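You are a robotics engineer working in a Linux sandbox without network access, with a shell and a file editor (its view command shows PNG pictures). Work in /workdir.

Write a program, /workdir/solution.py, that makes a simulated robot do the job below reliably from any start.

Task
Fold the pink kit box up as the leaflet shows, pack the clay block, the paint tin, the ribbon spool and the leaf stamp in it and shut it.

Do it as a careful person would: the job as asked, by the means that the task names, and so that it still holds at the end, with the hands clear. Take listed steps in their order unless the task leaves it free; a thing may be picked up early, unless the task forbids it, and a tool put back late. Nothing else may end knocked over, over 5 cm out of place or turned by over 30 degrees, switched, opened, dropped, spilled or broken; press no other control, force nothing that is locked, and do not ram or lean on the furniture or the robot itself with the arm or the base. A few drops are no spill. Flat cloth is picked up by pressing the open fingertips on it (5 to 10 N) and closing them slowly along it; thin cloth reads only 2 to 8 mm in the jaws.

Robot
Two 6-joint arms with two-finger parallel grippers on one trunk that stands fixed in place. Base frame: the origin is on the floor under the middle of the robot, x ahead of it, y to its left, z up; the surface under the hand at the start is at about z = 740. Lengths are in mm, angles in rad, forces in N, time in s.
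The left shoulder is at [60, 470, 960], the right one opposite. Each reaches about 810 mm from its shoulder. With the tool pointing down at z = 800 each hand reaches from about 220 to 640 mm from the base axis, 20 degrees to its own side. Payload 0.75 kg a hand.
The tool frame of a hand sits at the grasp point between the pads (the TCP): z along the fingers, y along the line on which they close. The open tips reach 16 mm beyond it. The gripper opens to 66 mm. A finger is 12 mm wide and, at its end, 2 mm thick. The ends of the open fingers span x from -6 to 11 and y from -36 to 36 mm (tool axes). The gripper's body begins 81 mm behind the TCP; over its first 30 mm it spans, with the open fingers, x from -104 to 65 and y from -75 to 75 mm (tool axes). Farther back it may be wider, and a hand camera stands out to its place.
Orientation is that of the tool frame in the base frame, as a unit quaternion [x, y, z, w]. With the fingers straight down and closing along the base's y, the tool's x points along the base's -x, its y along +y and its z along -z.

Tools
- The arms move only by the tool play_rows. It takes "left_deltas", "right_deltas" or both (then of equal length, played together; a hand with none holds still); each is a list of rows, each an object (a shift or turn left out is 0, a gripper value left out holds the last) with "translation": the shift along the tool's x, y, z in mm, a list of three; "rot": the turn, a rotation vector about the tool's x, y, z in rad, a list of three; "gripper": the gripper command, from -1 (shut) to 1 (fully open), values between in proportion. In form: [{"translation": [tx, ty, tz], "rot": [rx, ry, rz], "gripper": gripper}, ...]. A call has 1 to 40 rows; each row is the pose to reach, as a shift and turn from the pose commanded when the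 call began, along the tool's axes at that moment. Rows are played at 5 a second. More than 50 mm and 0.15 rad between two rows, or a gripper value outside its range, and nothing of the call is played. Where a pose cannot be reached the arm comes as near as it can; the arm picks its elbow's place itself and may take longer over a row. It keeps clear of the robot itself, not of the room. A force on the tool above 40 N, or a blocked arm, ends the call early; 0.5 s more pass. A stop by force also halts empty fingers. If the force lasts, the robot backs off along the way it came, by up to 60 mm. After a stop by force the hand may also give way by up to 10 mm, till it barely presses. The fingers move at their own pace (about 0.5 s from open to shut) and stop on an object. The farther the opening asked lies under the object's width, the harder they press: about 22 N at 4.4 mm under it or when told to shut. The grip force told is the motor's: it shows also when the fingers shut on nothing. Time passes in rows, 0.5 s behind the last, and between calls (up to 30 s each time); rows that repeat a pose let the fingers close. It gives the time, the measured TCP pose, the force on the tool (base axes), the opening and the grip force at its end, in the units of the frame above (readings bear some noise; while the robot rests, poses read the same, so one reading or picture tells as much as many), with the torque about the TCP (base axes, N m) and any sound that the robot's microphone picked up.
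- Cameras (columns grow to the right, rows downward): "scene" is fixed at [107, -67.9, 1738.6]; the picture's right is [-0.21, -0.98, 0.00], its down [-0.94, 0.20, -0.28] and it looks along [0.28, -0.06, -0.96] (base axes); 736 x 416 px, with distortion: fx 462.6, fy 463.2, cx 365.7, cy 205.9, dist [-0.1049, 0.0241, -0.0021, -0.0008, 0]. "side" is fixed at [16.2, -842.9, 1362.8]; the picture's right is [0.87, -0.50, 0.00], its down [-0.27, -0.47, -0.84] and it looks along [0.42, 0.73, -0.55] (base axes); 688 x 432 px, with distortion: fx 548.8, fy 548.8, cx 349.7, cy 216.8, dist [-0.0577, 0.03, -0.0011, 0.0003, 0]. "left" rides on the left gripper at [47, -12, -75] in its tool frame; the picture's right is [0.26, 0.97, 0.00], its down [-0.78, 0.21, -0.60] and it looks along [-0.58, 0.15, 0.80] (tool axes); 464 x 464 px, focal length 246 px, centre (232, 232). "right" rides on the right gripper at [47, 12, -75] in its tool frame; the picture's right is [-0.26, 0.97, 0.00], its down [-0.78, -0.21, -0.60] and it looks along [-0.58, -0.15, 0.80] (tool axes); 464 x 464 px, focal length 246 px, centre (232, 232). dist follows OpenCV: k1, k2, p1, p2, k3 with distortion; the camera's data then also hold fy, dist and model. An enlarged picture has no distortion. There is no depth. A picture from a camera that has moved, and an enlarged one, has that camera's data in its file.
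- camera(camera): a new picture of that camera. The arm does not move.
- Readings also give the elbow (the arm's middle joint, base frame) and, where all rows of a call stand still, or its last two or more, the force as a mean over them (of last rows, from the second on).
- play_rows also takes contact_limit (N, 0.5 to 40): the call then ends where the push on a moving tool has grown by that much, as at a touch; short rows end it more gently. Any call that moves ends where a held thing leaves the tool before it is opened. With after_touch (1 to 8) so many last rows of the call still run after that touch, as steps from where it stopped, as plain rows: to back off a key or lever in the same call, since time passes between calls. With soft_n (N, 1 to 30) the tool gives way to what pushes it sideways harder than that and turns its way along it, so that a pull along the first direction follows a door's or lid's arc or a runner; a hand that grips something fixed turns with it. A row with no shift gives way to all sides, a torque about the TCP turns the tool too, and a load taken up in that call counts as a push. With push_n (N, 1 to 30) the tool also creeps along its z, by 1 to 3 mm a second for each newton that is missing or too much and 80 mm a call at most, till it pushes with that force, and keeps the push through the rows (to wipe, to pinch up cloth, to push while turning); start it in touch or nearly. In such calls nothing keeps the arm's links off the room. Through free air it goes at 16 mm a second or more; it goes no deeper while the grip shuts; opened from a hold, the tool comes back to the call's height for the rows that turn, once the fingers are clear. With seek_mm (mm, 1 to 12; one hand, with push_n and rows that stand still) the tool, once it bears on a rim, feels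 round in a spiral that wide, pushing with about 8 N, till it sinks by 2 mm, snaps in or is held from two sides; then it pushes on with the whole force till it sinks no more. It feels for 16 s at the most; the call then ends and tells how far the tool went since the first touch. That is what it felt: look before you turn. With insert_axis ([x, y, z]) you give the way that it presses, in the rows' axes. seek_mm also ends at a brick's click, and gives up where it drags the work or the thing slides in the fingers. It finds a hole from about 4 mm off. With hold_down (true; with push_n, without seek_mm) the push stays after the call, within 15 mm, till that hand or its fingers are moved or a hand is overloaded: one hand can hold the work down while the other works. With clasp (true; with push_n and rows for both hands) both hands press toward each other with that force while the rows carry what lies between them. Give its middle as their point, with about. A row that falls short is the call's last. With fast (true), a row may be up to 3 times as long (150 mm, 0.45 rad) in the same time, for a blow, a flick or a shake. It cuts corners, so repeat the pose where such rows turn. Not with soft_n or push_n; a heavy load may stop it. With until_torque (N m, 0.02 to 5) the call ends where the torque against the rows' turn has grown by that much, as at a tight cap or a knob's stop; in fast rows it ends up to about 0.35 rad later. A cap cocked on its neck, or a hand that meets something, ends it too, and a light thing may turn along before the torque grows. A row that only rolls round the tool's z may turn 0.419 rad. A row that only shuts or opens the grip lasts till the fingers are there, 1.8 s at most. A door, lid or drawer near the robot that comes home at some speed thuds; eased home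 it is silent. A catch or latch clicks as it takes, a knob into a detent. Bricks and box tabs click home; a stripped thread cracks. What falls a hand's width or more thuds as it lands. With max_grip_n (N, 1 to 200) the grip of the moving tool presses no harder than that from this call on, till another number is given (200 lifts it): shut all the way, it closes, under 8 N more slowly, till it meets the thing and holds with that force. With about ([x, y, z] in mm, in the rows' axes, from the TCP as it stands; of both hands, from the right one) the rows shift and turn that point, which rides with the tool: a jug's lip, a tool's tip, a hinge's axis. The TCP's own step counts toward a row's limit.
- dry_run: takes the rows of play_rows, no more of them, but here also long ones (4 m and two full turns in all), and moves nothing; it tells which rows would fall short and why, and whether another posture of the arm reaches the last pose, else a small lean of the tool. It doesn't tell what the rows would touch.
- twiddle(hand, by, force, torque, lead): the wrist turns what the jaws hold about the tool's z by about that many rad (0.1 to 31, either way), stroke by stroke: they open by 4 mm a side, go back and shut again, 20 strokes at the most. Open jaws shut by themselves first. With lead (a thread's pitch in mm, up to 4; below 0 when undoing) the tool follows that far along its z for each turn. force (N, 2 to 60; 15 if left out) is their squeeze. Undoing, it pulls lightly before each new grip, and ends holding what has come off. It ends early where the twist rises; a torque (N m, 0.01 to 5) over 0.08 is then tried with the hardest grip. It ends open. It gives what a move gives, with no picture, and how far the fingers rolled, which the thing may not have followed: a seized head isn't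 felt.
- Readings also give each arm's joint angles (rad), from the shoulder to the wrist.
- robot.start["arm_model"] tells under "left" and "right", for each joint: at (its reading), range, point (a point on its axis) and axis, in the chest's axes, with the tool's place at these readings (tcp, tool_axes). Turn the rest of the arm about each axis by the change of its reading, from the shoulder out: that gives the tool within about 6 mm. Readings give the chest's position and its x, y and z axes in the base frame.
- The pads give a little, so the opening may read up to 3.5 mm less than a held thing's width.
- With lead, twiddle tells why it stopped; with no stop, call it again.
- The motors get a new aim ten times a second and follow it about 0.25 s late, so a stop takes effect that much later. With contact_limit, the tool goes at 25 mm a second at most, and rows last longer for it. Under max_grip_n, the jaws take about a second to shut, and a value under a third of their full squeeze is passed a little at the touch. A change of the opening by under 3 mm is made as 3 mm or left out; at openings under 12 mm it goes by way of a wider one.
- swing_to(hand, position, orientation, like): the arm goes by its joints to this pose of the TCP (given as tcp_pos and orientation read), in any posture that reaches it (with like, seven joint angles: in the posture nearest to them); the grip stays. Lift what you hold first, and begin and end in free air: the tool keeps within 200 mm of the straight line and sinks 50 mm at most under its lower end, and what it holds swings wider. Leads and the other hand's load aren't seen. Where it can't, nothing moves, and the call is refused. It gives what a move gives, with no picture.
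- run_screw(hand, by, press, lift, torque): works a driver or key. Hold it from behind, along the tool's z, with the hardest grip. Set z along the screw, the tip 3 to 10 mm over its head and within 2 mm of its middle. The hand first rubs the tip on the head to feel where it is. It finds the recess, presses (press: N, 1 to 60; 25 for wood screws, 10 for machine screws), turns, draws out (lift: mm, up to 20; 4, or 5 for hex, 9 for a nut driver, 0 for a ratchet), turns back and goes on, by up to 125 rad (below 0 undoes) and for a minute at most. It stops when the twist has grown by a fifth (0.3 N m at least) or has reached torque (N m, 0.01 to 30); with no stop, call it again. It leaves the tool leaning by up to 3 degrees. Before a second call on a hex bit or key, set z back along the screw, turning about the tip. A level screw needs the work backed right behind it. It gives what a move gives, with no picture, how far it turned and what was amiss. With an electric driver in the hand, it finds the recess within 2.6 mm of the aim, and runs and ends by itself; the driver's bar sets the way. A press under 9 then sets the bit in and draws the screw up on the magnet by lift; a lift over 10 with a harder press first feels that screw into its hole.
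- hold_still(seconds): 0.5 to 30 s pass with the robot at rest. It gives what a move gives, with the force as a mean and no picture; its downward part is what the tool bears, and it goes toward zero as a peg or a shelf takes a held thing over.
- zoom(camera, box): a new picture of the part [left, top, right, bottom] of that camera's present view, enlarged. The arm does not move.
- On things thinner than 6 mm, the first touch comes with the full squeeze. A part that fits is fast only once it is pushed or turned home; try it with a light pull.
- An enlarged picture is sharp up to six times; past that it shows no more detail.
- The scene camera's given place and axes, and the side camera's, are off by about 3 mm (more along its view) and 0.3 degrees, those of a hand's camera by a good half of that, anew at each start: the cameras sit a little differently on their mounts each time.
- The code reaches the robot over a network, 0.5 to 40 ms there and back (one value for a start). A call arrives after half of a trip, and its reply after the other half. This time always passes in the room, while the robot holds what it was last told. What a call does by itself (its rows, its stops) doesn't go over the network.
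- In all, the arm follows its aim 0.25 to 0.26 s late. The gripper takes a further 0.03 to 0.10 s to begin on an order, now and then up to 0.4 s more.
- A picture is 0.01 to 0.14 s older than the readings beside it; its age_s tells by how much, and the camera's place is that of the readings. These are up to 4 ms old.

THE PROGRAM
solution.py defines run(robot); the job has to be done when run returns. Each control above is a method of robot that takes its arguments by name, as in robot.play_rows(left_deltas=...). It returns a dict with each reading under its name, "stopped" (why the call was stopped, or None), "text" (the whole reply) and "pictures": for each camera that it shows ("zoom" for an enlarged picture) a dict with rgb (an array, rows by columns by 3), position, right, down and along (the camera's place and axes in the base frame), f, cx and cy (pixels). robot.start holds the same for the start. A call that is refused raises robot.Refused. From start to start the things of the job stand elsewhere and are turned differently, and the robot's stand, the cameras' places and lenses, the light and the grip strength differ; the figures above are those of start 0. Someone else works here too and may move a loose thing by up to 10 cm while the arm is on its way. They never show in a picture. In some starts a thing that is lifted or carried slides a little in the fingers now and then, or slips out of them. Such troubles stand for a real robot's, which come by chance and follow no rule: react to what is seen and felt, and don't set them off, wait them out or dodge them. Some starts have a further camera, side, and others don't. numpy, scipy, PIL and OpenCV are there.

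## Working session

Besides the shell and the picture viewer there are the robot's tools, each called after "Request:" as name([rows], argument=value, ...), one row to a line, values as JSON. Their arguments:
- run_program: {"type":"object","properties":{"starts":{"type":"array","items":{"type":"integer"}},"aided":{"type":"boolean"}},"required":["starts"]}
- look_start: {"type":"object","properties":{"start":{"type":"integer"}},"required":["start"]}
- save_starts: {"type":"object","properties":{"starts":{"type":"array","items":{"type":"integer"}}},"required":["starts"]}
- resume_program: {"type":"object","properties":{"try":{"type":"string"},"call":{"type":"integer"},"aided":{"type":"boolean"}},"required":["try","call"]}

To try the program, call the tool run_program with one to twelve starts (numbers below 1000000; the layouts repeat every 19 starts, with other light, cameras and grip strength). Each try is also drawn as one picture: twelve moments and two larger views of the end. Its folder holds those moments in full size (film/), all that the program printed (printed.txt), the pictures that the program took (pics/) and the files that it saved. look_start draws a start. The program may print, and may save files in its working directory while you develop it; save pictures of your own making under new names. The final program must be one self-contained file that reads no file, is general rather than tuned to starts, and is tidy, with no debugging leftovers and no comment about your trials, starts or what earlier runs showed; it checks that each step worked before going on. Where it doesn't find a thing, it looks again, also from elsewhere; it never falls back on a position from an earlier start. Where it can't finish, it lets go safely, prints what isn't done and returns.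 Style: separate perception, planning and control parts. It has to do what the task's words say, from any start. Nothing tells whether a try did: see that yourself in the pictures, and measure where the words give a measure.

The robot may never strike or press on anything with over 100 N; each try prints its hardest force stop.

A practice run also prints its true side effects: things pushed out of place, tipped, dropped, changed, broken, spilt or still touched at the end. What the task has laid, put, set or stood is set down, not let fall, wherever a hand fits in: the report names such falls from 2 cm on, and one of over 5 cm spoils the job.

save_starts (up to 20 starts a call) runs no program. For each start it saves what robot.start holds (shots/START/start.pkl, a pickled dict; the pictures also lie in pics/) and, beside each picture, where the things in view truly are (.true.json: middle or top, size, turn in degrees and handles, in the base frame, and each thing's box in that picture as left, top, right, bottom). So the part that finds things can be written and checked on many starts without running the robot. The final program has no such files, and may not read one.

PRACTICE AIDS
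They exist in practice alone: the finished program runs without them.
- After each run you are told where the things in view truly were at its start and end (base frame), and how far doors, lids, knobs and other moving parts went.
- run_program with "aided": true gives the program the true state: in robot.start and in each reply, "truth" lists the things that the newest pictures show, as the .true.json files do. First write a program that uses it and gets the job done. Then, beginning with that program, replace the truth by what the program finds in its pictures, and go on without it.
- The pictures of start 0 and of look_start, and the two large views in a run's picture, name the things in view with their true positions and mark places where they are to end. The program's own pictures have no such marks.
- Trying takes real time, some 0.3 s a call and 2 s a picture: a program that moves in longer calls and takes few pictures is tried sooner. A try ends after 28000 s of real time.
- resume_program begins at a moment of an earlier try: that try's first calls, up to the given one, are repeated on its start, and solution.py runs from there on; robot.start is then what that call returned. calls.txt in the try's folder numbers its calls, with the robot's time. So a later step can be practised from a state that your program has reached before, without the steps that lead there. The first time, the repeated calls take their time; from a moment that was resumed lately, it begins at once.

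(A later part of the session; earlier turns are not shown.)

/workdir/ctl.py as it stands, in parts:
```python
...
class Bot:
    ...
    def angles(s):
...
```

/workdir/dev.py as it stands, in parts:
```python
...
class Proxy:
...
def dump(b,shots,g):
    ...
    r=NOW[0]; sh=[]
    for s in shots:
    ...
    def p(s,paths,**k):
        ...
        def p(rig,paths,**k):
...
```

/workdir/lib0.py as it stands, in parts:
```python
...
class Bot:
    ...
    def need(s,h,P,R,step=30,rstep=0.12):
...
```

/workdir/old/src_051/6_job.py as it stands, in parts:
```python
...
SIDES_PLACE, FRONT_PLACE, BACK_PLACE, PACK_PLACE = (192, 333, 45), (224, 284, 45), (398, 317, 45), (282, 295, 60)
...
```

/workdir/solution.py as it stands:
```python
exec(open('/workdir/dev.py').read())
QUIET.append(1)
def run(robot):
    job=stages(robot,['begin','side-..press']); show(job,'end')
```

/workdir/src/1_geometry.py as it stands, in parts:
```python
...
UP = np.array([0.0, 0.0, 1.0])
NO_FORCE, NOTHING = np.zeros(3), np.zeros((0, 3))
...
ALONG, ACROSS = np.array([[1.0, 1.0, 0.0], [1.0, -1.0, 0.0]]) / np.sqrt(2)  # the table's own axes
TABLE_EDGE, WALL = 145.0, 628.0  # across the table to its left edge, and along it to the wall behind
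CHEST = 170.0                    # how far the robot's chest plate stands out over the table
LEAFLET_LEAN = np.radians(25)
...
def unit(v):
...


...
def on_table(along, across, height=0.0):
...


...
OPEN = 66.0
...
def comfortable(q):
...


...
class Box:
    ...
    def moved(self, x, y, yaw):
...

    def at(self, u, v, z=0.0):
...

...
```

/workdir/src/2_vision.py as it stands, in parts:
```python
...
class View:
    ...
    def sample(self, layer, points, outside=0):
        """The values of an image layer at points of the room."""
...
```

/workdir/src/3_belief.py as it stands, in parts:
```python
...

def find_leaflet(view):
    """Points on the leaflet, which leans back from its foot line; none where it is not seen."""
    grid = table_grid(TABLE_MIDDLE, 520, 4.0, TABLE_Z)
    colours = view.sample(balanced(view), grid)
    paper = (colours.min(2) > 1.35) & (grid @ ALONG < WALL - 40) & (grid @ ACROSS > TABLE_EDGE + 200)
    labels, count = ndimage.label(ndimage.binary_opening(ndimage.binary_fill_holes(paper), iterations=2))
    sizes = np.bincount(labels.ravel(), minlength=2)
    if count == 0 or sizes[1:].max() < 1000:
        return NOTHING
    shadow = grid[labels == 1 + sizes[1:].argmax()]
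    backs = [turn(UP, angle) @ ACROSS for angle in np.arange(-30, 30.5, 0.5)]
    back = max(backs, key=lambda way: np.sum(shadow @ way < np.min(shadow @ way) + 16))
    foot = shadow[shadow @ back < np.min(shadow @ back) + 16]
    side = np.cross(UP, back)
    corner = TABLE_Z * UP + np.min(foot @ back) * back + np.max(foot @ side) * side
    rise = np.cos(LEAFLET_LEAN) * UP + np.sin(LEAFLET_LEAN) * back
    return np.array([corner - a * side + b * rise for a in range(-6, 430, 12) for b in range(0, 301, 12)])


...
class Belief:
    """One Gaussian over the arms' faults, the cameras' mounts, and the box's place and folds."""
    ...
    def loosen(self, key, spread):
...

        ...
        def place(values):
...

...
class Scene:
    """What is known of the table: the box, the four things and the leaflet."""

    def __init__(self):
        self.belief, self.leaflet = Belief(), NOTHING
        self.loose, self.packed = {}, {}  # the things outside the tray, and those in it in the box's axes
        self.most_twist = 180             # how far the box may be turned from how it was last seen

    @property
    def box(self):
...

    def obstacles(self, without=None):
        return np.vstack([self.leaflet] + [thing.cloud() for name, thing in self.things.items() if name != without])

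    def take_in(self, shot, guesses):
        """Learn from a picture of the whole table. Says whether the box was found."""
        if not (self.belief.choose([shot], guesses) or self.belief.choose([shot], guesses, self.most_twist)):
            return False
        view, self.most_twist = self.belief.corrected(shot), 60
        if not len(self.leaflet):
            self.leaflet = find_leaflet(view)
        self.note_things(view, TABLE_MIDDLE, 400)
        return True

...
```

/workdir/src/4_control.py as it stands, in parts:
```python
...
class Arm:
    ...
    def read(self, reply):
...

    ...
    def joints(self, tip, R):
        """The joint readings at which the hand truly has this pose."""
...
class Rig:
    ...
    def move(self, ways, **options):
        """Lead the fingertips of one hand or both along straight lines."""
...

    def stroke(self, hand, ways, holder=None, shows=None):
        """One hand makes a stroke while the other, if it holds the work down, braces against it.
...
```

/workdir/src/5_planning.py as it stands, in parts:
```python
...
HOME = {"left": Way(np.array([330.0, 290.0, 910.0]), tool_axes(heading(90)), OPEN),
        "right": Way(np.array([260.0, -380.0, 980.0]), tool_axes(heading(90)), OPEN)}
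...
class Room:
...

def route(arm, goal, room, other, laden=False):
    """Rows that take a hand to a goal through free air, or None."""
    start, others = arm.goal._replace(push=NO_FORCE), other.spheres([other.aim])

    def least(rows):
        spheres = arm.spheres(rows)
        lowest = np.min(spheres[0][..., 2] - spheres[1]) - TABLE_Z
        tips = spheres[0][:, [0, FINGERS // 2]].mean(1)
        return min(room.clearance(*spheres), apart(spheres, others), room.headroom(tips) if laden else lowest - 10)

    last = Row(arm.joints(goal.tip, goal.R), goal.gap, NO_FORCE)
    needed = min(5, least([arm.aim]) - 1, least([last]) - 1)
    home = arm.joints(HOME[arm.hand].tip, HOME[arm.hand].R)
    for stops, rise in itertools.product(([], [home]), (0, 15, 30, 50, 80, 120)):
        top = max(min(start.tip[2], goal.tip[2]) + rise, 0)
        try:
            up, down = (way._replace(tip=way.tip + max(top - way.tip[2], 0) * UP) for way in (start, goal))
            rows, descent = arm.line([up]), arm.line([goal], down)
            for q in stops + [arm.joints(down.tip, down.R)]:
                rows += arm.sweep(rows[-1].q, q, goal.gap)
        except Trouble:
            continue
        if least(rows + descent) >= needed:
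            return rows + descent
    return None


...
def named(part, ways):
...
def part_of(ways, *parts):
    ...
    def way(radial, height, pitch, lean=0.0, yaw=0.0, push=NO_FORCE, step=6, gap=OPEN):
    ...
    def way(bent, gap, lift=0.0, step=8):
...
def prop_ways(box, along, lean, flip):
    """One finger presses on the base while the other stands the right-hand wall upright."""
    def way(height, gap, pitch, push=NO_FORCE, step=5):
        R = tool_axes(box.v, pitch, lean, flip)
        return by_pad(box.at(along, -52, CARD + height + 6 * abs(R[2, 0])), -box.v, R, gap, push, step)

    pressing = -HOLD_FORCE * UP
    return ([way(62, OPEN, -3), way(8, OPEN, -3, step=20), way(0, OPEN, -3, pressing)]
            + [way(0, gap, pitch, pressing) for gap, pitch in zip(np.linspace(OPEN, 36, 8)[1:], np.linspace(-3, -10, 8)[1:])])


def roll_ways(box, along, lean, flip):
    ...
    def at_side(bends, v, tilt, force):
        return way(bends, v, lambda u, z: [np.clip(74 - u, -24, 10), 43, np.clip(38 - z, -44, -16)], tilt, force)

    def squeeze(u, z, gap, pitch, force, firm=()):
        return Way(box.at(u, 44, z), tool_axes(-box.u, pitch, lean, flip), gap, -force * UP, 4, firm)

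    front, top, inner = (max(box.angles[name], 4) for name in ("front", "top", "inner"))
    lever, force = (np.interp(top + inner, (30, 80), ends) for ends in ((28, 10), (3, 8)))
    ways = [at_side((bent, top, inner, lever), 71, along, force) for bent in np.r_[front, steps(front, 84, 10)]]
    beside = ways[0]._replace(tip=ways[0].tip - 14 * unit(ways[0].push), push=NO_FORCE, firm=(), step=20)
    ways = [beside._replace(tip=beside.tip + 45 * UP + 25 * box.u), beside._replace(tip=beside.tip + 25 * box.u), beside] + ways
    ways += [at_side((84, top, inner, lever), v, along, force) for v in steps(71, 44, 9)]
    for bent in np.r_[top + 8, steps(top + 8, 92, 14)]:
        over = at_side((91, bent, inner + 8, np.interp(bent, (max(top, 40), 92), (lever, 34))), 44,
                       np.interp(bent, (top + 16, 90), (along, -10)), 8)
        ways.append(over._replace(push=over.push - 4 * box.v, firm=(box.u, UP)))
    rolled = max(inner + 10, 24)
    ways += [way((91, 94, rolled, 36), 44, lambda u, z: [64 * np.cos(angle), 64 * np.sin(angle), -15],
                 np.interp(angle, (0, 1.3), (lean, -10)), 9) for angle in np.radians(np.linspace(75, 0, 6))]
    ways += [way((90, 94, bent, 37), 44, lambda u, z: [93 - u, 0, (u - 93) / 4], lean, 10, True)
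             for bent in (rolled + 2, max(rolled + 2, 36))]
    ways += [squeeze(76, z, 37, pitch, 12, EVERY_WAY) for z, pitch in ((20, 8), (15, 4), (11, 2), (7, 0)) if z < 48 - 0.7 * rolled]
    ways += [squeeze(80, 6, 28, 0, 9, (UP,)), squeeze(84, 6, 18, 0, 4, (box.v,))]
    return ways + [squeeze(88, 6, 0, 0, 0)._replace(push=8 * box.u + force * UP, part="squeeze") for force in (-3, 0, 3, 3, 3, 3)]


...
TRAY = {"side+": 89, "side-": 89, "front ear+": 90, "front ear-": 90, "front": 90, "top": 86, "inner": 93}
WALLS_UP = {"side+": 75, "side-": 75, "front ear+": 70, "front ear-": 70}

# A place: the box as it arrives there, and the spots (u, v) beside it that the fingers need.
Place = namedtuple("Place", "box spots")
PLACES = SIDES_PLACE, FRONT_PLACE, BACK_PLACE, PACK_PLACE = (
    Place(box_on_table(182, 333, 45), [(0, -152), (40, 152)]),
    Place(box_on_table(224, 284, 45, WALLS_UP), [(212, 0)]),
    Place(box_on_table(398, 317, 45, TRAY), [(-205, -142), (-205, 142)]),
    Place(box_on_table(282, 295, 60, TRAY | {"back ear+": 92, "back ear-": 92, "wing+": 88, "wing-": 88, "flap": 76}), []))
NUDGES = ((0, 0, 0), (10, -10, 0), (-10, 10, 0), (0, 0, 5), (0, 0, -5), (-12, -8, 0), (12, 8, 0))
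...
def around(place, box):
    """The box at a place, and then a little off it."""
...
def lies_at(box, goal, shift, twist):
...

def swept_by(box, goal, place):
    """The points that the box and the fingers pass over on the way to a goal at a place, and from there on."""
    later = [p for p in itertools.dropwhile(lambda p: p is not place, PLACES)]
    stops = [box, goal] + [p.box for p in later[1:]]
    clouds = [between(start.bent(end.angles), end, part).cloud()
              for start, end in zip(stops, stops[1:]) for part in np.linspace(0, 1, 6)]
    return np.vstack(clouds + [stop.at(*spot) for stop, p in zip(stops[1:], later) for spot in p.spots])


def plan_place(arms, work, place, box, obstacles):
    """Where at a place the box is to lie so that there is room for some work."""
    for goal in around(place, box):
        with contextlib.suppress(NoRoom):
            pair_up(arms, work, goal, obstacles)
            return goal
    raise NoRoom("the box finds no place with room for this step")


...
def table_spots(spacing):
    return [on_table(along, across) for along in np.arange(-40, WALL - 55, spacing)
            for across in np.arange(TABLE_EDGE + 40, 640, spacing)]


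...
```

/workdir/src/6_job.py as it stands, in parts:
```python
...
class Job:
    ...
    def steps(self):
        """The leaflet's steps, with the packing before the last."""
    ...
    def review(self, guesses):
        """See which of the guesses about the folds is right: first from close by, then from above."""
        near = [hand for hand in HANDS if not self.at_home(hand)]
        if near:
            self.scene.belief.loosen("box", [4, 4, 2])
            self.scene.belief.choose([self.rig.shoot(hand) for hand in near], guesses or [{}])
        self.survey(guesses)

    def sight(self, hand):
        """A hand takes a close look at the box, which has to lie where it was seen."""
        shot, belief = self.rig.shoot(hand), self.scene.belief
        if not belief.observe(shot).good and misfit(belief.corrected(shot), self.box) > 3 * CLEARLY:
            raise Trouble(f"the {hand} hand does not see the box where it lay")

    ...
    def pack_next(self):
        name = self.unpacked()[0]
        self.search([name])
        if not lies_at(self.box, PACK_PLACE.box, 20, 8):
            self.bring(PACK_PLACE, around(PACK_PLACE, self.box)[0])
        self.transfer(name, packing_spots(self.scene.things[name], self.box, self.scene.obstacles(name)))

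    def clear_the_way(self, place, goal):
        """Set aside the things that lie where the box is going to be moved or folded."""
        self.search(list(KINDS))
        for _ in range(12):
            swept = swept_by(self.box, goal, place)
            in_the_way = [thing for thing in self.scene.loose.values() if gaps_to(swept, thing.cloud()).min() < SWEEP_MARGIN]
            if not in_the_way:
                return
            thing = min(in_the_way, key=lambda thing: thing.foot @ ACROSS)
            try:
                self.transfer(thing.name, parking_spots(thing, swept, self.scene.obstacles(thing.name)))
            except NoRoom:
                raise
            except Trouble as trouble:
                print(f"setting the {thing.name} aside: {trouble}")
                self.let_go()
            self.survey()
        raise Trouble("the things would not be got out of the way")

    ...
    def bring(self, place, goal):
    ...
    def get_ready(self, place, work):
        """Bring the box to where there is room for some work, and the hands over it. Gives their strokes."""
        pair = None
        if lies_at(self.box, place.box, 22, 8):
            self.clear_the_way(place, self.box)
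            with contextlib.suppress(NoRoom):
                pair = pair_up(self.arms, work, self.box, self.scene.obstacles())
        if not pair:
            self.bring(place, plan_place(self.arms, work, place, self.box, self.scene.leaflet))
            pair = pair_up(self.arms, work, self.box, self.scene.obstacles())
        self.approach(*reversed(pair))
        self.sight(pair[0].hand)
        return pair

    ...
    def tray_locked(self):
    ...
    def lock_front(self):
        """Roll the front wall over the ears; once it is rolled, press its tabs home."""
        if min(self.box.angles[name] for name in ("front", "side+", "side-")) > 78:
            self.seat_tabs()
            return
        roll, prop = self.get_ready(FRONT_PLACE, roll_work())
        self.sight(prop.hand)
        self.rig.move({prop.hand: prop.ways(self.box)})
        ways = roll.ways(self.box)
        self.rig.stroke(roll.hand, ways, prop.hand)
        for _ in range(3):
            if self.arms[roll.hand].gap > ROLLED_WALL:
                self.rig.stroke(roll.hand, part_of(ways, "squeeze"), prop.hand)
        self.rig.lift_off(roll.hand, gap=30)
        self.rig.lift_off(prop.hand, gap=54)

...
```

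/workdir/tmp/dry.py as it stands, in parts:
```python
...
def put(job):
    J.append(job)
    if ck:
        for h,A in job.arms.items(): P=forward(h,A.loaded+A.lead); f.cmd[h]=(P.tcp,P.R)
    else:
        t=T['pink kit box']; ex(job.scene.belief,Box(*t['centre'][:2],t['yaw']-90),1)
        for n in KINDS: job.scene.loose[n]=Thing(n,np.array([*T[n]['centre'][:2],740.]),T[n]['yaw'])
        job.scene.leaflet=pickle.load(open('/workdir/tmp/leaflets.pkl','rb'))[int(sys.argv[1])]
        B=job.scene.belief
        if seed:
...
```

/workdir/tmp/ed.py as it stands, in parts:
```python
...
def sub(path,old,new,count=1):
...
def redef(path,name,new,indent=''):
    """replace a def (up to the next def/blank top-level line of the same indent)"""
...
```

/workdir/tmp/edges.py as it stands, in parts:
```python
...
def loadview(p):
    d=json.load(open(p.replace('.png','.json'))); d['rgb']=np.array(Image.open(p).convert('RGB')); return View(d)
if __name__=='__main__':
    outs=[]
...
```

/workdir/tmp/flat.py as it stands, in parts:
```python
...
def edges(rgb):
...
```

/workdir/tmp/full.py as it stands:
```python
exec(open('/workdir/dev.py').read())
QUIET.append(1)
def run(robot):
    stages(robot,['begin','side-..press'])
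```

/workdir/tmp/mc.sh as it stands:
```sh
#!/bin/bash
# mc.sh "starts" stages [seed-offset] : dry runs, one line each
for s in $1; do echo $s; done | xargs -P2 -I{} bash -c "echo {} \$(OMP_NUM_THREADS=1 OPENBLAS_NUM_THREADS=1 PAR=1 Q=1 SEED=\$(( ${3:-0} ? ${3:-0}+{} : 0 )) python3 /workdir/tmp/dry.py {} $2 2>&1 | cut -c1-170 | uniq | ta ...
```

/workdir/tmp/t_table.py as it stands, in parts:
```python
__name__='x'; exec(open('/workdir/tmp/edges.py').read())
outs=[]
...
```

View /workdir/runs/064_start10/film.png

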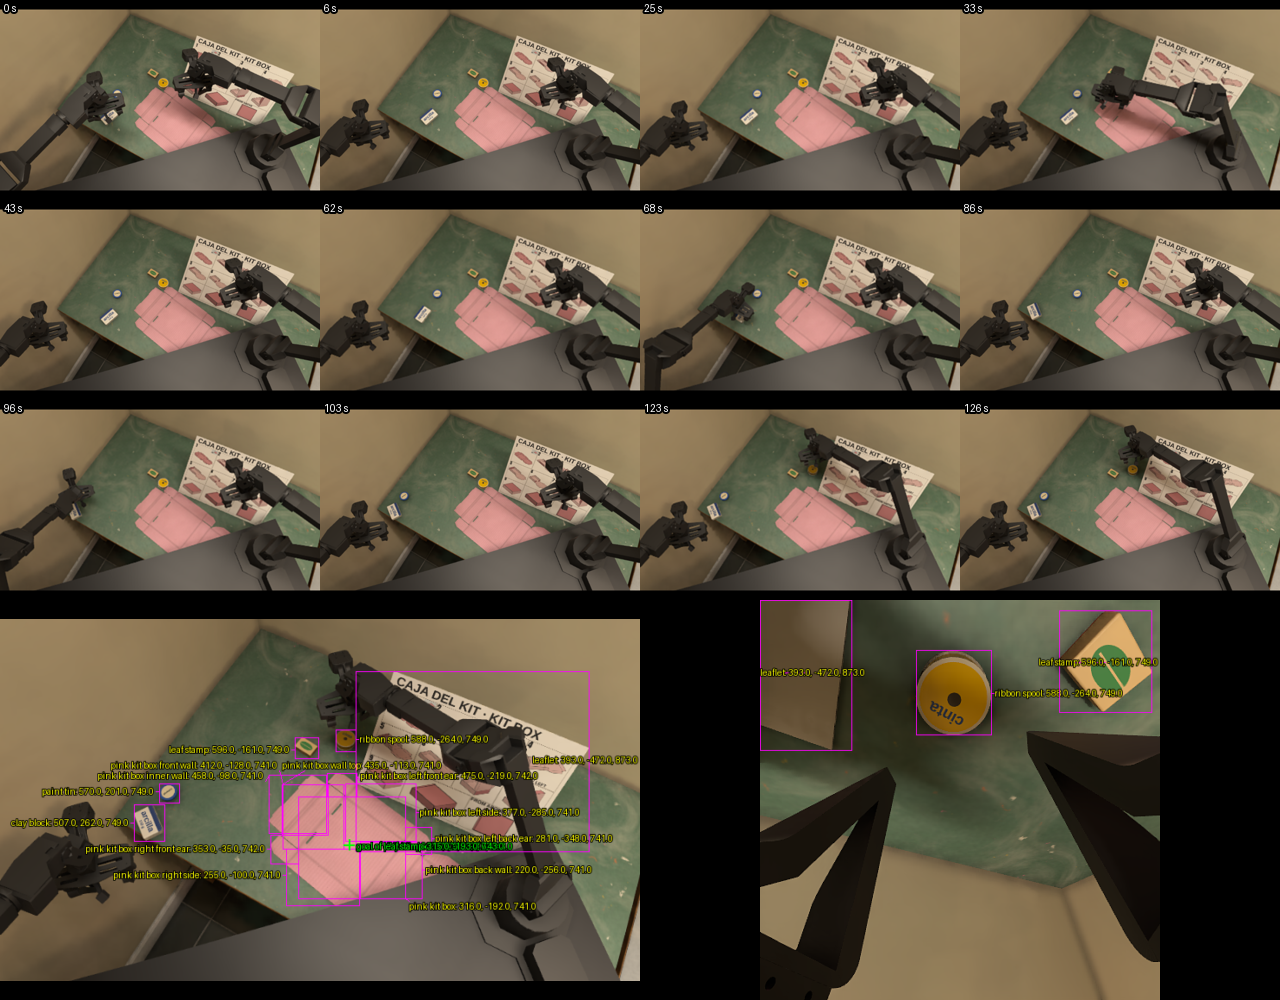

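```bash
cd /workdir; cp -r src old/src_064; cat > tmp/e1.py <<'EOF'
exec(open('/workdir/tmp/ed.py').read())
# ---- table edge
sub(G,'''TABLE_EDGE, WALL = 145.0, 628.0  # across the table to its left edge, and along it to the wall behind
CHEST = 170.0                    # how far the robot's chest plate stands out over the table''',
'''WALL = 628.0   # how far along the table the wall stands
CHEST = 170.0  # how far the robot's chest plate stands out over the table''')
sub(B,'''(grid @ ACROSS > TABLE_EDGE + 200)''','''(grid @ ACROSS > edge + 200)''')
sub(B,'''def find_leaflet(view):''','''def find_edge(view):
    """How far across the table its left edge lies."""
    acrosses = np.arange(60.0, 300.0, 2.0)
    grid = np.array([[on_table(along, across) for along in np.arange(240, WALL - 20, 4.0)] for across in acrosses])
    table = view.sample(view.green | view.pink, grid).mean(1)
    return acrosses[np.argmin(np.cumsum(table - table.max() / 3))]


def brink(edge):
    """Points that stand for the drop beside the table."""
    return np.array([on_table(along, across, 2) for along in np.arange(0, WALL, 6) for across in edge + 3 - np.arange(0, 60, 8)])


def find_leaflet(view, edge):''')
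sub(B,'''    """What is known of the table: the box, the four things and the leaflet."""''','''    """What is known of the table: its edge, the box, the four things and the leaflet."""''')
sub(B,'''        self.belief, self.leaflet = Belief(), NOTHING
''','''        self.belief, self.edge, self.leaflet = Belief(), None, NOTHING
''')
sub(B,'''    def obstacles(self, without=None):
        return np.vstack([self.leaflet] + [''','''    def fixtures(self):
        return np.vstack([self.leaflet, brink(self.edge)]) if self.edge else self.leaflet

    def obstacles(self, without=None):
        return np.vstack([self.fixtures()] + [''')
sub(B,'''        if not len(self.leaflet):
            self.leaflet = find_leaflet(view)
''','''        self.edge = self.edge or find_edge(view)
        if not len(self.leaflet):
            self.leaflet = find_leaflet(view, self.edge)
''')
sub(P,'''            for across in np.arange(TABLE_EDGE + 40, 640, spacing)]''','''            for across in np.arange(170, 640, spacing)]''')
sub(P,'''# A place: the box as it arrives there, and the spots (u, v) beside it that the fingers need.
Place = namedtuple("Place", "box spots")
PLACES''','''
class Place(namedtuple("Place", "nominal spots")):
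    """The box as it arrives at a place, and the spots (u, v) beside it that the fingers need."""

    def box(self, edge):
        """The box there, but far enough from the table's edge for the spots to be on the table."""
        box = self.nominal
        shift = max([0] + [edge + 10 - box.at(*spot) @ ACROSS for spot in self.spots])
        return box.moved(*(box.origin + shift * ACROSS)[:2], box.yaw)


PLACES''')
redef(P,'around','''def around(middle, box):
    """The box where the one in the middle lies, and then a little off that."""
    return [box.moved(*(middle.origin + along * ALONG + across * ACROSS)[:2], middle.yaw + twist)
            for along, across, twist in NUDGES]''')
sub(P,'def swept_by(box, goal, place):','def swept_by(box, goal, place, edge):')
sub(P,'[p.box for p in later[1:]]','[p.box(edge) for p in later[1:]]')
sub(P,'''def plan_place(arms, work, place, box, obstacles):
    """Where at a place the box is to lie so that there is room for some work."""
    for goal in around(place, box):''','''def plan_place(arms, work, goals, obstacles):
    """The first of the goals for the box at which there is room for some work."""
    for goal in goals:''')
sub(J,'''        if not lies_at(self.box, PACK_PLACE.box, 20, 8):
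            self.bring(PACK_PLACE, around(PACK_PLACE, self.box)[0])''','''        goal = around(PACK_PLACE.box(self.scene.edge), self.box)[0]
        if not lies_at(self.box, goal, 20, 8):
            self.bring(PACK_PLACE, goal)''')
sub(J,'swept_by(self.box, goal, place)','swept_by(self.box, goal, place, self.scene.edge)')
sub(J,'''        pair = None
        if lies_at(self.box, place.box, 22, 8):''','''        pair, goals = None, around(place.box(self.scene.edge), self.box)
        if lies_at(self.box, goals[0], 22, 8):''')
sub(J,'plan_place(self.arms, work, place, self.box, self.scene.leaflet)','plan_place(self.arms, work, goals, self.scene.fixtures())')
# ---- detours
sub(P,'''    home = arm.joints(HOME[arm.hand].tip, HOME[arm.hand].R)
    for stops, rise in itertools.product(([], [home]), (0, 15, 30, 50, 80, 120)):
''','''    home = arm.joints(HOME[arm.hand].tip, HOME[arm.hand].R)
    for stops, rise in itertools.chain(itertools.product(([], [home]), (0, 15, 30, 50, 80, 120)), detours(arm.aim.q, last.q, home)):
''')
sub(P,'''def route(arm, goal''','''def detours(*postures):
    """Random postures near and between these, each with a height to which the hand first rises."""
    chance = np.random.default_rng(0)
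    for spread in np.linspace(0.08, 0.4, 200):
        q = chance.dirichlet([0.4] * len(postures)) @ postures + chance.normal(0, spread, 6)
        if comfortable(q):
            yield [q], chance.choice((0, 30, 60))


def route(arm, goal''')
# ---- roll: the front wall goes up before the right-hand wall
sub(P,'''    return ([way(62, OPEN, -3), way(8, OPEN, -3, step=20), way(0, OPEN, -3, pressing)]
            + [way(0, gap, pitch, pressing) for gap, pitch in zip(np.linspace(OPEN, 36, 8)[1:], np.linspace(-3, -10, 8)[1:])])''',
'''    return (named("down", [way(62, OPEN, -3), way(8, OPEN, -3, step=20), way(0, OPEN, -3, pressing)])
            + named("in", [way(0, gap, np.interp(gap, (36, OPEN), (-10, -3)), pressing) for gap in steps(OPEN, 36, 4.5)]))''')
sub(P,'''    beside = ways[0]._replace(tip=ways[0].tip - 14 * unit(ways[0].push), push=NO_FORCE, firm=(), step=20)
    ways = [beside._replace(tip=beside.tip + 45 * UP + 25 * box.u), beside._replace(tip=beside.tip + 25 * box.u), beside] + ways
    ways += [at_side((84, top, inner, lever), v, along, force) for v in steps(71, 44, 9)]''',
'''    beside = ways[0]._replace(tip=ways[0].tip - 19 * unit(ways[0].push), push=NO_FORCE, firm=(), step=20)
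    clear = beside._replace(tip=beside.tip + 22 * box.u)
    rising = named("raise", [clear._replace(tip=clear.tip + 48 * UP), clear, beside, ways[0]._replace(firm=())] + ways[1:])
    ways = [at_side((84, top, inner, lever), v, along, force) for v in steps(71, 44, 9)]''')
sub(P,'''    return ways + [squeeze(88, 6, 0, 0, 0)._replace(push=8 * box.u + force * UP, part="squeeze") for force in (-3, 0, 3, 3, 3, 3)]''',
'''    shut = [squeeze(88, 6, 0, 0, 0)._replace(push=8 * box.u + force * UP) for force in (-3, 0, 3, 3, 3, 3)]
    return rising + named("roll", ways) + named("squeeze", shut)''')
sub(J,'''        self.rig.move({prop.hand: prop.ways(self.box)})
        ways = roll.ways(self.box)
        self.rig.stroke(roll.hand, ways, prop.hand)
''','''        ways, propping = roll.ways(self.box), prop.ways(self.box)
        self.rig.move({prop.hand: part_of(propping, "down")})
        self.rig.stroke(roll.hand, part_of(ways, "raise"), prop.hand)
        self.rig.move({prop.hand: part_of(propping, "in")})
        self.rig.stroke(roll.hand, part_of(ways, "roll", "squeeze"), prop.hand)
''')
sub(P,'WALLS_UP = {"side+": 75, "side-": 75,','WALLS_UP = {"side+": 72, "side-": 72,')
# ---- standing creases give a little whenever the box is handled
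sub(J,'''            self.scene.belief.loosen("box", [4, 4, 2])
''','''            self.scene.belief.loosen("box", [4, 4, 2])
            for name in self.standing_free():
                self.scene.belief.loosen(name, 5)
''')
sub(J,'''    def sight(self, hand):''','''    def standing_free(self):
        """The creases that are bent and held by nothing else, so that handling the box may change them."""
        locked = list(TRAY) if self.tray_locked() else []
        return [name for name, angle in self.box.angles.items() if angle > 25 and name not in locked and "ear" not in name]

    def sight(self, hand):''')
EOF
python3 tmp/e1.py; grep -n "TABLE_EDGE" src/*.py dev.py tmp/*.py | head; sed -i 's/job.scene.__dict__.setdefault(.most_twist.,60)/job.scene.__dict__.setdefault("most_twist",60); job.scene.__dict__.setdefault("edge",145)/' dev.py
cat > tmp/t_edge.py <<'EOF'
import sys; sys.argv=sys.argv[:1]
exec(open('/workdir/tmp/edges.py').read().replace("__name__=='__main__'","False"))
E={}
for s in range(19):
    fs=sorted(glob.glob(f'/workdir/shots/{s}/pics/*scene.png'))
    if fs: E[s]=find_edge(loadview(fs[0]))
print(E); pickle.dump(E,open('/workdir/tmp/table_edges.pkl','wb'))
for d in sorted(glob.glob('/workdir/runs/06[24]_start*')):
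    print(d[-10:],[find_edge(loadview(f)) for f in sorted(glob.glob(d+'/pics/*scene.png'))[:4]])
EOF
python3 tmp/t_edge.py
```

```text
tmp/e1.py:3:sub(G,'''TABLE_EDGE, WALL = 145.0, 628.0  # across the table to its left edge, and along it to the wall behind
tmp/e1.py:7:sub(B,'''(grid @ ACROSS > TABLE_EDGE + 200)''','''(grid @ ACROSS > edge + 200)''')
tmp/e1.py:38:sub(P,'''            for across in np.arange(TABLE_EDGE + 40, 640, spacing)]''','''            for across in np.arange(170, 640, spacing)]''')
{0: np.float64(142.0), 1: np.float64(136.0), 2: np.float64(134.0), 3: np.float64(140.0), 4: np.float64(142.0), 5: np.float64(134.0), 6: np.float64(136.0), 7: np.float64(134.0), 8: np.float64(194.0), 9: np.float64(146.0), 10: np.float64(144.0), 11: np.float64(144.0), 12: np.float64(134.0), 13: np.float64(188.0), 14: np.float64(136.0), 15: np.float64(144.0), 16: np.float64(138.0), 17: np.float64(142.0), 18: np.float64(134.0)}
062_start0 [np.float64(142.0), np.float64(142.0), np.float64(142.0), np.float64(142.0)]
062_start1 [np.float64(136.0), np.float64(136.0), np.float64(136.0), np.float64(136.0)]
062_start3 [np.float64(140.0), np.float64(138.0), np.float64(138.0), np.float64(138.0)]
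062_start4 [np.float64(142.0), np.float64(142.0), np.float64(142.0), np.float64(142.0)]
062_start5 [np.float64(134.0), np.float64(134.0), np.float64(134.0), np.float64(134.0)]
062_start6 [np.float64(136.0), np.float64(134.0), np.float64(134.0), np.float64(134.0)]
064_start0 [np.float64(142.0), np.float64(142.0), np.float64(142.0), np.float64(142.0)]
64_start10 [np.float64(144.0), np.float64(142.0), np.float64(142.0), np.float64(142.0)]
064_start5 [np.float64(134.0), np.float64(134.0), np.float64(134.0), np.float64(134.0)]
064_start6 [np.float64(136.0), np.float64(134.0), np.float64(134.0), np.float64(134.0)]
064_start7 [np.float64(134.0), np.float64(134.0), np.float64(134.0), np.float64(134.0)]
064_start8 [np.float64(194.0), np.float64(192.0), np.float64(192.0), np.float64(192.0)]
064_start9 [np.float64(146.0), np.float64(146.0), np.float64(146.0), np.float64(146.0)]
```

```bash
cd /workdir; sed -i "s#        B=job.scene.belief#        job.scene.edge=pickle.load(open('/workdir/tmp/table_edges.pkl','rb'))[int(sys.argv[1])]; B=job.scene.belief#" tmp/dry.py; time tmp/mc.sh "8 13 10 5 0 7" side-..press 0
```

```text
8 finished|
13 finished|
10 finished|
5 finished|
0 finished|
7 finished|
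real	3m30.828s
user	6m15.609s
sys	0m0.667s
```

```bash
cd /workdir; cat runs/064_start7/printed.txt | head -8 | cut -c1-250; grep -n "T STOP" -B4 -A2 runs/064_start7/log.txt | cut -c1-260 | head -30; grep -n "T STOP" -B3 -A1 runs/062_start6/log.txt | cut -c1-260 | head -20
```

```text
raising the left-hand wall: a move ended early: stopped in row 13 (right hand): the force on the tool passed its limit at 40 N (the readings are from after the stop); the commanded pose is now the measured one
the box is not to be seen
FAILED in front #173 t=455 box [224.5 292.3] 44.9 err [ 0.5 -2.9 -0.1] front=45/44 side+=77/70 side-=74/68
166-#93 left n=10 tip [230.7 225. ] z68.5 miss [ 2.2 -0.3  0.2] gap 65.5 F2,9,2 g0 side-=77
167-look left 593 1.0 sur 1.4 [-0.2  1.2 -0.5] [-0.1  0.1 -0.1] [ 1.  -0.3 -0.1  0.2] 
168-#95 right n=9 tip [219.7 359.6] z3.3 miss [-1.  -2.6 -1.4] gap 0.0 F1,-1,22 g16 side-=77
169-#96 left n=10 tip [230.2 233.3] z2.5 miss [ 1.7 -1.2  0.2] gap 66.2 F2,22,-3 g2 right n=10 tip [219.6 359.7] z3.2 miss [-1.  -2.7 -1.5] gap 0.0 F0,-8,23 g16 side-=77
170:T STOP a move ended early: stopped in row 13 (right hand): the force on the tool passed its limit at 40 N (the readings are from after the stop); the command
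171-#97 left n=18 tip [222.1 232.2] z18.8 miss [0.3 0.  0.2] gap 65.5 F0,-1,0 g0 right n=18 tip [221.5 362.7] z6.3 miss [ 0.1 -0.1  0.5] gap 0.0 F0,-0,1 g0 side-=77
172-#98 left n=6 tip [224.  235.4] z83.6 miss [ 3.6 -1.   9.6] gap 65.5 F1,1,-4 g0 side-=77
149-look left 710 0.96 sur 0.8 [ 0.2 -0.3 -0.3] [-0.   0.1  0. ] [-0.1  0.3  0.  -0. ] 
150-#83 right n=9 tip [221.2 360.1] z6.2 miss [-2.7 -2.6  1.5] gap 0.0 side-=69
151-#84 left n=10 tip [229.9 234.6] z6.1 miss [ 0.9 -1.7  3.8] gap 66.1 right n=10 tip [221.5 360.5] z6.1 miss [-2.2 -2.7  1.4] gap 0.0 side-=69
152:T STOP a move ended early: stopped in row 2 (right hand): the force on the tool passed its limit at 40 N (the readings are from after the stop); the commande
153-#85 left n=18 tip [230.  235.1] z8.2 miss [-0.2 -0.   0.1] gap 65.9 right n=18 tip [223.4 361.4] z8.7 miss [-0.3 -0.5 -0.3] gap 0.0 side-=68
--
181-look left 672 0.95 sur 0.8 [ 0.2 -0.3 -0.3] [-0.1  0.1  0. ] [ 0.   0.2 -0.  -0.2 -0. ] 
182-#98 right n=9 tip [215.3 361.2] z5.9 miss [-2.7 -0.3  1.2] gap 0.0 side-=68
183-#99 left n=10 tip [223.6 237.1] z5.9 miss [ 0.4 -1.8  3.6] gap 66.1 right n=10 tip [215.2 361.5] z5.8 miss [-2.5 -0.6  1.1] gap 0.0 side-=68
184:T STOP a move ended early: stopped in row 13 (right hand): the force on the tool passed its limit at 40 N (the readings are from after the stop); the command
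185-#100 left n=18 tip [215.4 237. ] z21.7 miss [-0.   0.3 -0.2] gap 65.9 right n=18 tip [216.9 365.3] z8.5 miss [ 0.4 -0.1  0.4] gap 0.0 side-=68
--
305-#150 right n=10 tip [121.8 390.3] z66.0 miss [4.  0.4 1.2] gap 0.0 side-=62 side+=63 frontE-=66 frontE+=69
306-look left 543 0.98 sur 0.8 [ 0.4  0.4 -0. ] [ 0.  -0.1  0. ] [-0.1 -0.4 -0.  -0.  -0.1 -0.4 -0. ] 
307-#152 left n=9 tip [291.4 290.8] z5.0 miss [1.2 1.  2.2] gap 0.0 right n=9 tip [114.7 387.9] z2.9 miss [-2.5 -2.6  0.1] gap 0.0 side-=62 side+=63 frontE-=66 frontE+=69
308:T STOP a move ended early: stopped in row 10 (right hand): the force on the tool passed its limit at 40 N (the readings are from after the stop); the command
309-#153 left n=12 tip [326.6 252.1] z9.0 miss [0.1 0.5 0.1] gap 0.0 right n=12 tip [153.8 349.3] z3.2 miss [ 0.3 -0.3  0.2] gap 0.4 side-=62 side+=63 frontE-=65 frontE+=68
--
414-#219 left n=2 tip [310.4 245.2] z27.1 miss [ 4.6 10.2 -6.7] gap 65.9 right n=2 tip [177.3 363.9] z8.7 miss [ 0.9 -3.1  0.4] gap 39.3 side-=90 side+=90 frontE-=90 frontE+=90 front=90 top=97 inner=20
415-#220 left n=2 tip [300.3 246.1] z28.2 miss [ 5.2 10.1 -6.1] gap 43.9 right n=2 tip [177.2 363.8] z8.8 miss [ 0.8 -3.1  0.4] gap 39.3 side-=90 side+=90 frontE-=90 frontE+=90 front=90 top=97 inner=22
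```

```bash
cd /workdir
cp tmp/full.py solution.py
```

```text
(no output)
```

Request:
run_program(starts=[0,5,6,7,8,9,10,11], aided=true)

```text
start 0: the program ran to its end; ended at 746 s after 399 calls; force stops 6, the hardest at 52 N; side effects: none; picture: runs/065_start0/film.png
truly, at the start (base frame, mm): pink kit box middle [307.0, -155.0, 741.0], turned 125.0 degrees; clay block middle [428.0, 95.0, 749.0], turned -58.0 degrees; pink kit box inside top [306.0, -156.0, 743.0], turned 125.0 degrees; paint tin middle [523.0, 59.0, 749.0], turned -125.0 degrees; ribbon spool middle [555.0, -169.0, 749.0], turned -138.0 degrees; leaf stamp middle [591.0, -82.0, 749.0], turned -108.0 degrees; pink kit box right front ear middle [339.0, 3.0, 741.0], turned to -0.0 degrees (shut 90.0, open 0.0); pink kit box wall top middle [424.0, -72.0, 741.0], turned to -0.0 degrees (shut 90.0, open 0.0); pink kit box inner wall middle [446.0, -56.0, 741.0], turned to 0.0 degrees (shut 90.0, open 0.0); pink kit box front wall middle [402.0, -88.0, 741.0], turned to -0.0 degrees (shut 90.0, open 0.0); pink kit box right side middle [243.0, -65.0, 741.0], turned to 0.0 degrees (shut 90.0, open 0.0); pink kit box left side middle [371.0, -245.0, 741.0], turned to 0.0 degrees (shut 90.0, open 0.0); pink kit box left back ear middle [277.0, -312.0, 741.0], turned to 0.0 degrees (shut 90.0, open 0.0); leaflet middle [588.0, -376.0, 873.0], turned -126.0 degrees; pink kit box left front ear middle [467.0, -177.0, 741.0], turned to -0.0 degrees (shut 90.0, open 0.0); pink kit box back wall middle [213.0, -222.0, 741.0], turned to -0.0 degrees (shut 90.0, open 0.0)
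truly, at the end (base frame, mm): pink kit box middle [372.0, -30.0, 742.0], turned 131.0 degrees; clay block middle [532.0, 247.0, 749.0], turned -178.0 degrees; pink kit box inside top [370.0, -31.0, 743.0], turned 131.0 degrees; paint tin middle [602.0, 177.0, 749.0], turned -64.0 degrees; ribbon spool middle [555.0, -169.0, 749.0], turned -138.0 degrees; leaf stamp middle [591.0, -82.0, 749.0], turned -108.0 degrees; pink kit box right front ear middle [401.0, 81.0, 771.0], turned to 76.4 degrees (shut 90.0, open 0.0); pink kit box left lid wing middle [265.0, -257.0, 742.0], turned to 0.5 degrees (shut 90.0, open 0.0); pink kit box right side middle [311.0, 40.0, 765.0], turned to 77.1 degrees (shut 90.0, open 0.0); pink kit box inner wall middle [448.0, 38.0, 796.0], turned to 59.3 degrees (shut 90.0, open 0.0); pink kit box wall top middle [464.0, 51.0, 781.0], turned to 43.2 degrees (shut 90.0, open 0.0); pink kit box left back ear middle [346.0, -175.0, 765.0], turned to -1.0 degrees (shut 90.0, open 0.0); pink kit box front wall middle [452.0, 41.0, 760.0], turned to 49.2 degrees (shut 90.0, open 0.0); pink kit box lid middle [201.0, -179.0, 741.0], turned to 0.0 degrees (shut 90.0, open 0.0); leaflet middle [588.0, -376.0, 873.0], turned -126.0 degrees; pink kit box back wall middle [284.0, -106.0, 742.0], turned to -0.0 degrees (shut 90.0, open 0.0)
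truly, parts that move: pink kit box right front ear turns from 90 (shut) to 0 (open) degrees: -0 at the start, -0.1 to 104.1 on the way, 76.4 at the end; pink kit box wall top turns from 90 (shut) to 0 (open) degrees: -0 at the start, -0 to 75.6 on the way, 43.2 at the end; pink kit box inner wall turns from 90 (shut) to 0 (open) degrees: 0 at the start, 0 to 110.9 on the way, 59.3 at the end; pink kit box front wall turns from 90 (shut) to 0 (open) degrees: -0 at the start, -0.1 to 93.1 on the way, 49.2 at the end; pink kit box right side turns from 90 (shut) to 0 (open) degrees: 0 at the start, 0 to 130.9 on the way, 77.1 at the end; pink kit box left side turns from 90 (shut) to 0 (open) degrees: 0 at the start, 0 to 134.9 on the way, 76.1 at the end; pink kit box left back ear turns from 90 (shut) to 0 (open) degrees: 0 at the start, -1.4 to 0.1 on the way, -1 at the end; pink kit box left front ear turns from 90 (shut) to 0 (open) degrees: -0 at the start, -1.4 to 105.9 on the way, 75.6 at the end
rolling the front wall over: a move ended early: stopped in row 1 (left hand): the force on the tool passed its limit at 45 N (the readings are from after the stop); the commanded pose is now the measured one
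rolling the front wall over: a move ended early: stopped in row 1 (left hand): the force on the tool passed its limit at 49 N (the readings are from after the stop); the commanded pose is now the measured one
rolling the front wall over: a move ended early: stopped in row 1 (left hand): the force on the tool passed its limit at 52 N (the readings are from after the stop); the commanded pose is now the measured one
rolling the front wall over: a move ended early: stopped in row 1 (left hand): the force on the tool passed its limit at 48 N (the readings are from after the stop); the commanded pose is now the measured one
rolling the front wall over: a move ended early: stopped in row 1 (left hand): the force on the tool passed its limit at 48 N (the readings are from after the stop); the commanded pose is now the measured one
rolling the front wall over: a move ended early: stopped in row 1 (left hand): the force on the tool passed its limit at 48 N (the readings are from after the stop); the commanded pose is now the measured one
rolling the front wall over did not work
FAILED in roll #399 t=746 box [237.6 282.3] 41.2 err [-4.4 -1.6  0.2] front=46/49 top=58/43 inner=40/59 side+=78/77 side-=74/76 frontE+=68/76 frontE-=72/76

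start 5: the program ran to its end; ended at 778 s after 407 calls; force stops 6, the hardest at 56 N; side effects: none; picture: runs/065_start5/film.png
truly, at the start (base frame, mm): pink kit box middle [331.0, -135.0, 741.0], turned 140.0 degrees; clay block middle [491.0, 110.0, 749.0], turned -37.0 degrees; pink kit box inside top [330.0, -136.0, 743.0], turned 140.0 degrees; paint tin middle [553.0, 53.0, 749.0], turned -134.0 degrees; ribbon spool middle [524.0, -193.0, 749.0], turned -118.0 degrees; leaf stamp middle [597.0, -105.0, 749.0], turned -106.0 degrees; pink kit box right front ear middle [323.0, 27.0, 741.0], turned to -0.0 degrees (shut 90.0, open 0.0); pink kit box inner wall middle [441.0, -5.0, 741.0], turned to 0.0 degrees (shut 90.0, open 0.0); pink kit box wall top middle [423.0, -26.0, 741.0], turned to -0.0 degrees (shut 90.0, open 0.0); pink kit box front wall middle [406.0, -46.0, 741.0], turned to -0.0 degrees (shut 90.0, open 0.0); pink kit box right side middle [246.0, -63.0, 741.0], turned to 0.0 degrees (shut 90.0, open 0.0); leaflet middle [489.0, -474.0, 873.0], turned -128.0 degrees; pink kit box left back ear middle [340.0, -294.0, 741.0], turned to 0.0 degrees (shut 90.0, open 0.0); pink kit box left side middle [415.0, -206.0, 741.0], turned to 0.0 degrees (shut 90.0, open 0.0); pink kit box left front ear middle [491.0, -117.0, 741.0], turned to -0.0 degrees (shut 90.0, open 0.0); pink kit box back wall middle [256.0, -223.0, 741.0], turned to -0.0 degrees (shut 90.0, open 0.0)
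truly, at the end (base frame, mm): pink kit box middle [369.0, -40.0, 741.0], turned 131.0 degrees; clay block middle [532.0, 241.0, 749.0], turned -6.0 degrees; pink kit box inside top [368.0, -42.0, 743.0], turned 131.0 degrees; paint tin middle [599.0, 173.0, 749.0], turned -104.0 degrees; ribbon spool middle [539.0, -197.0, 749.0], turned -88.0 degrees; leaf stamp middle [597.0, -105.0, 749.0], turned -106.0 degrees; pink kit box left lid wing middle [262.0, -267.0, 742.0], turned to 0.5 degrees (shut 90.0, open 0.0); pink kit box right front ear middle [399.0, 70.0, 771.0], turned to 77.0 degrees (shut 90.0, open 0.0); leaflet middle [489.0, -474.0, 873.0], turned -128.0 degrees; pink kit box right side middle [309.0, 29.0, 765.0], turned to 77.7 degrees (shut 90.0, open 0.0); pink kit box left back ear middle [341.0, -184.0, 765.0], turned to -0.3 degrees (shut 90.0, open 0.0); pink kit box inner wall middle [445.0, 26.0, 795.0], turned to 59.9 degrees (shut 90.0, open 0.0); pink kit box wall top middle [461.0, 40.0, 782.0], turned to 43.9 degrees (shut 90.0, open 0.0); pink kit box lid middle [198.0, -189.0, 742.0], turned to -0.0 degrees (shut 90.0, open 0.0); pink kit box front wall middle [450.0, 30.0, 760.0], turned to 49.7 degrees (shut 90.0, open 0.0); pink kit box back wall middle [282.0, -116.0, 741.0], turned to 0.0 degrees (shut 90.0, open 0.0)
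truly, parts that move: pink kit box right front ear turns from 90 (shut) to 0 (open) degrees: -0 at the start, -0 to 108.1 on the way, 77 at the end; pink kit box inner wall turns from 90 (shut) to 0 (open) degrees: 0 at the start, 0 to 111.2 on the way, 59.9 at the end; pink kit box wall top turns from 90 (shut) to 0 (open) degrees: -0 at the start, -0 to 76.2 on the way, 43.9 at the end; pink kit box front wall turns from 90 (shut) to 0 (open) degrees: -0 at the start, -0.1 to 92.6 on the way, 49.7 at the end; pink kit box right side turns from 90 (shut) to 0 (open) degrees: 0 at the start, 0 to 131.7 on the way, 77.7 at the end; pink kit box left back ear turns from 90 (shut) to 0 (open) degrees: 0 at the start, -11.9 to 0.2 on the way, -0.3 at the end; pink kit box left side turns from 90 (shut) to 0 (open) degrees: 0 at the start, 0 to 140.3 on the way, 82.8 at the end; pink kit box left front ear turns from 90 (shut) to 0 (open) degrees: -0 at the start, -11.9 to 97 on the way, 81.2 at the end
rolling the front wall over: a move ended early: stopped in row 1 (left hand): the force on the tool passed its limit at 42 N (the readings are from after the stop); the commanded pose is now the measured one
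rolling the front wall over: a move ended early: stopped in row 1 (left hand): the force on the tool passed its limit at 56 N (the readings are from after the stop); the commanded pose is now the measured one
rolling the front wall over: a move ended early: stopped in row 1 (left hand): the force on the tool passed its limit at 49 N (the readings are from after the stop); the commanded pose is now the measured one
rolling the front wall over: a move ended early: stopped in row 1 (left hand): the force on the tool passed its limit at 49 N (the readings are from after the stop); the commanded pose is now the measured one
rolling the front wall over: a move ended early: stopped in row 1 (left hand): the force on the tool passed its limit at 51 N (the readings are from after the stop); the commanded pose is now the measured one
rolling the front wall over: a move ended early: stopped in row 2 (left hand): the force on the tool passed its limit at 43 N (the readings are from after the stop); the commanded pose is now the measured one
rolling the front wall over did not work
FAILED in roll #407 t=778 box [234.3 287.2] 40.9 err [-0.2  2.6 -0.1] front=47/50 top=58/44 inner=43/60 side+=78/78 side-=81/83 frontE+=70/77 frontE-=70/81

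start 6: the program ran to its end; ended at 768 s after 391 calls; force stops 6, the hardest at 46 N; side effects: none; picture: runs/065_start6/film.png
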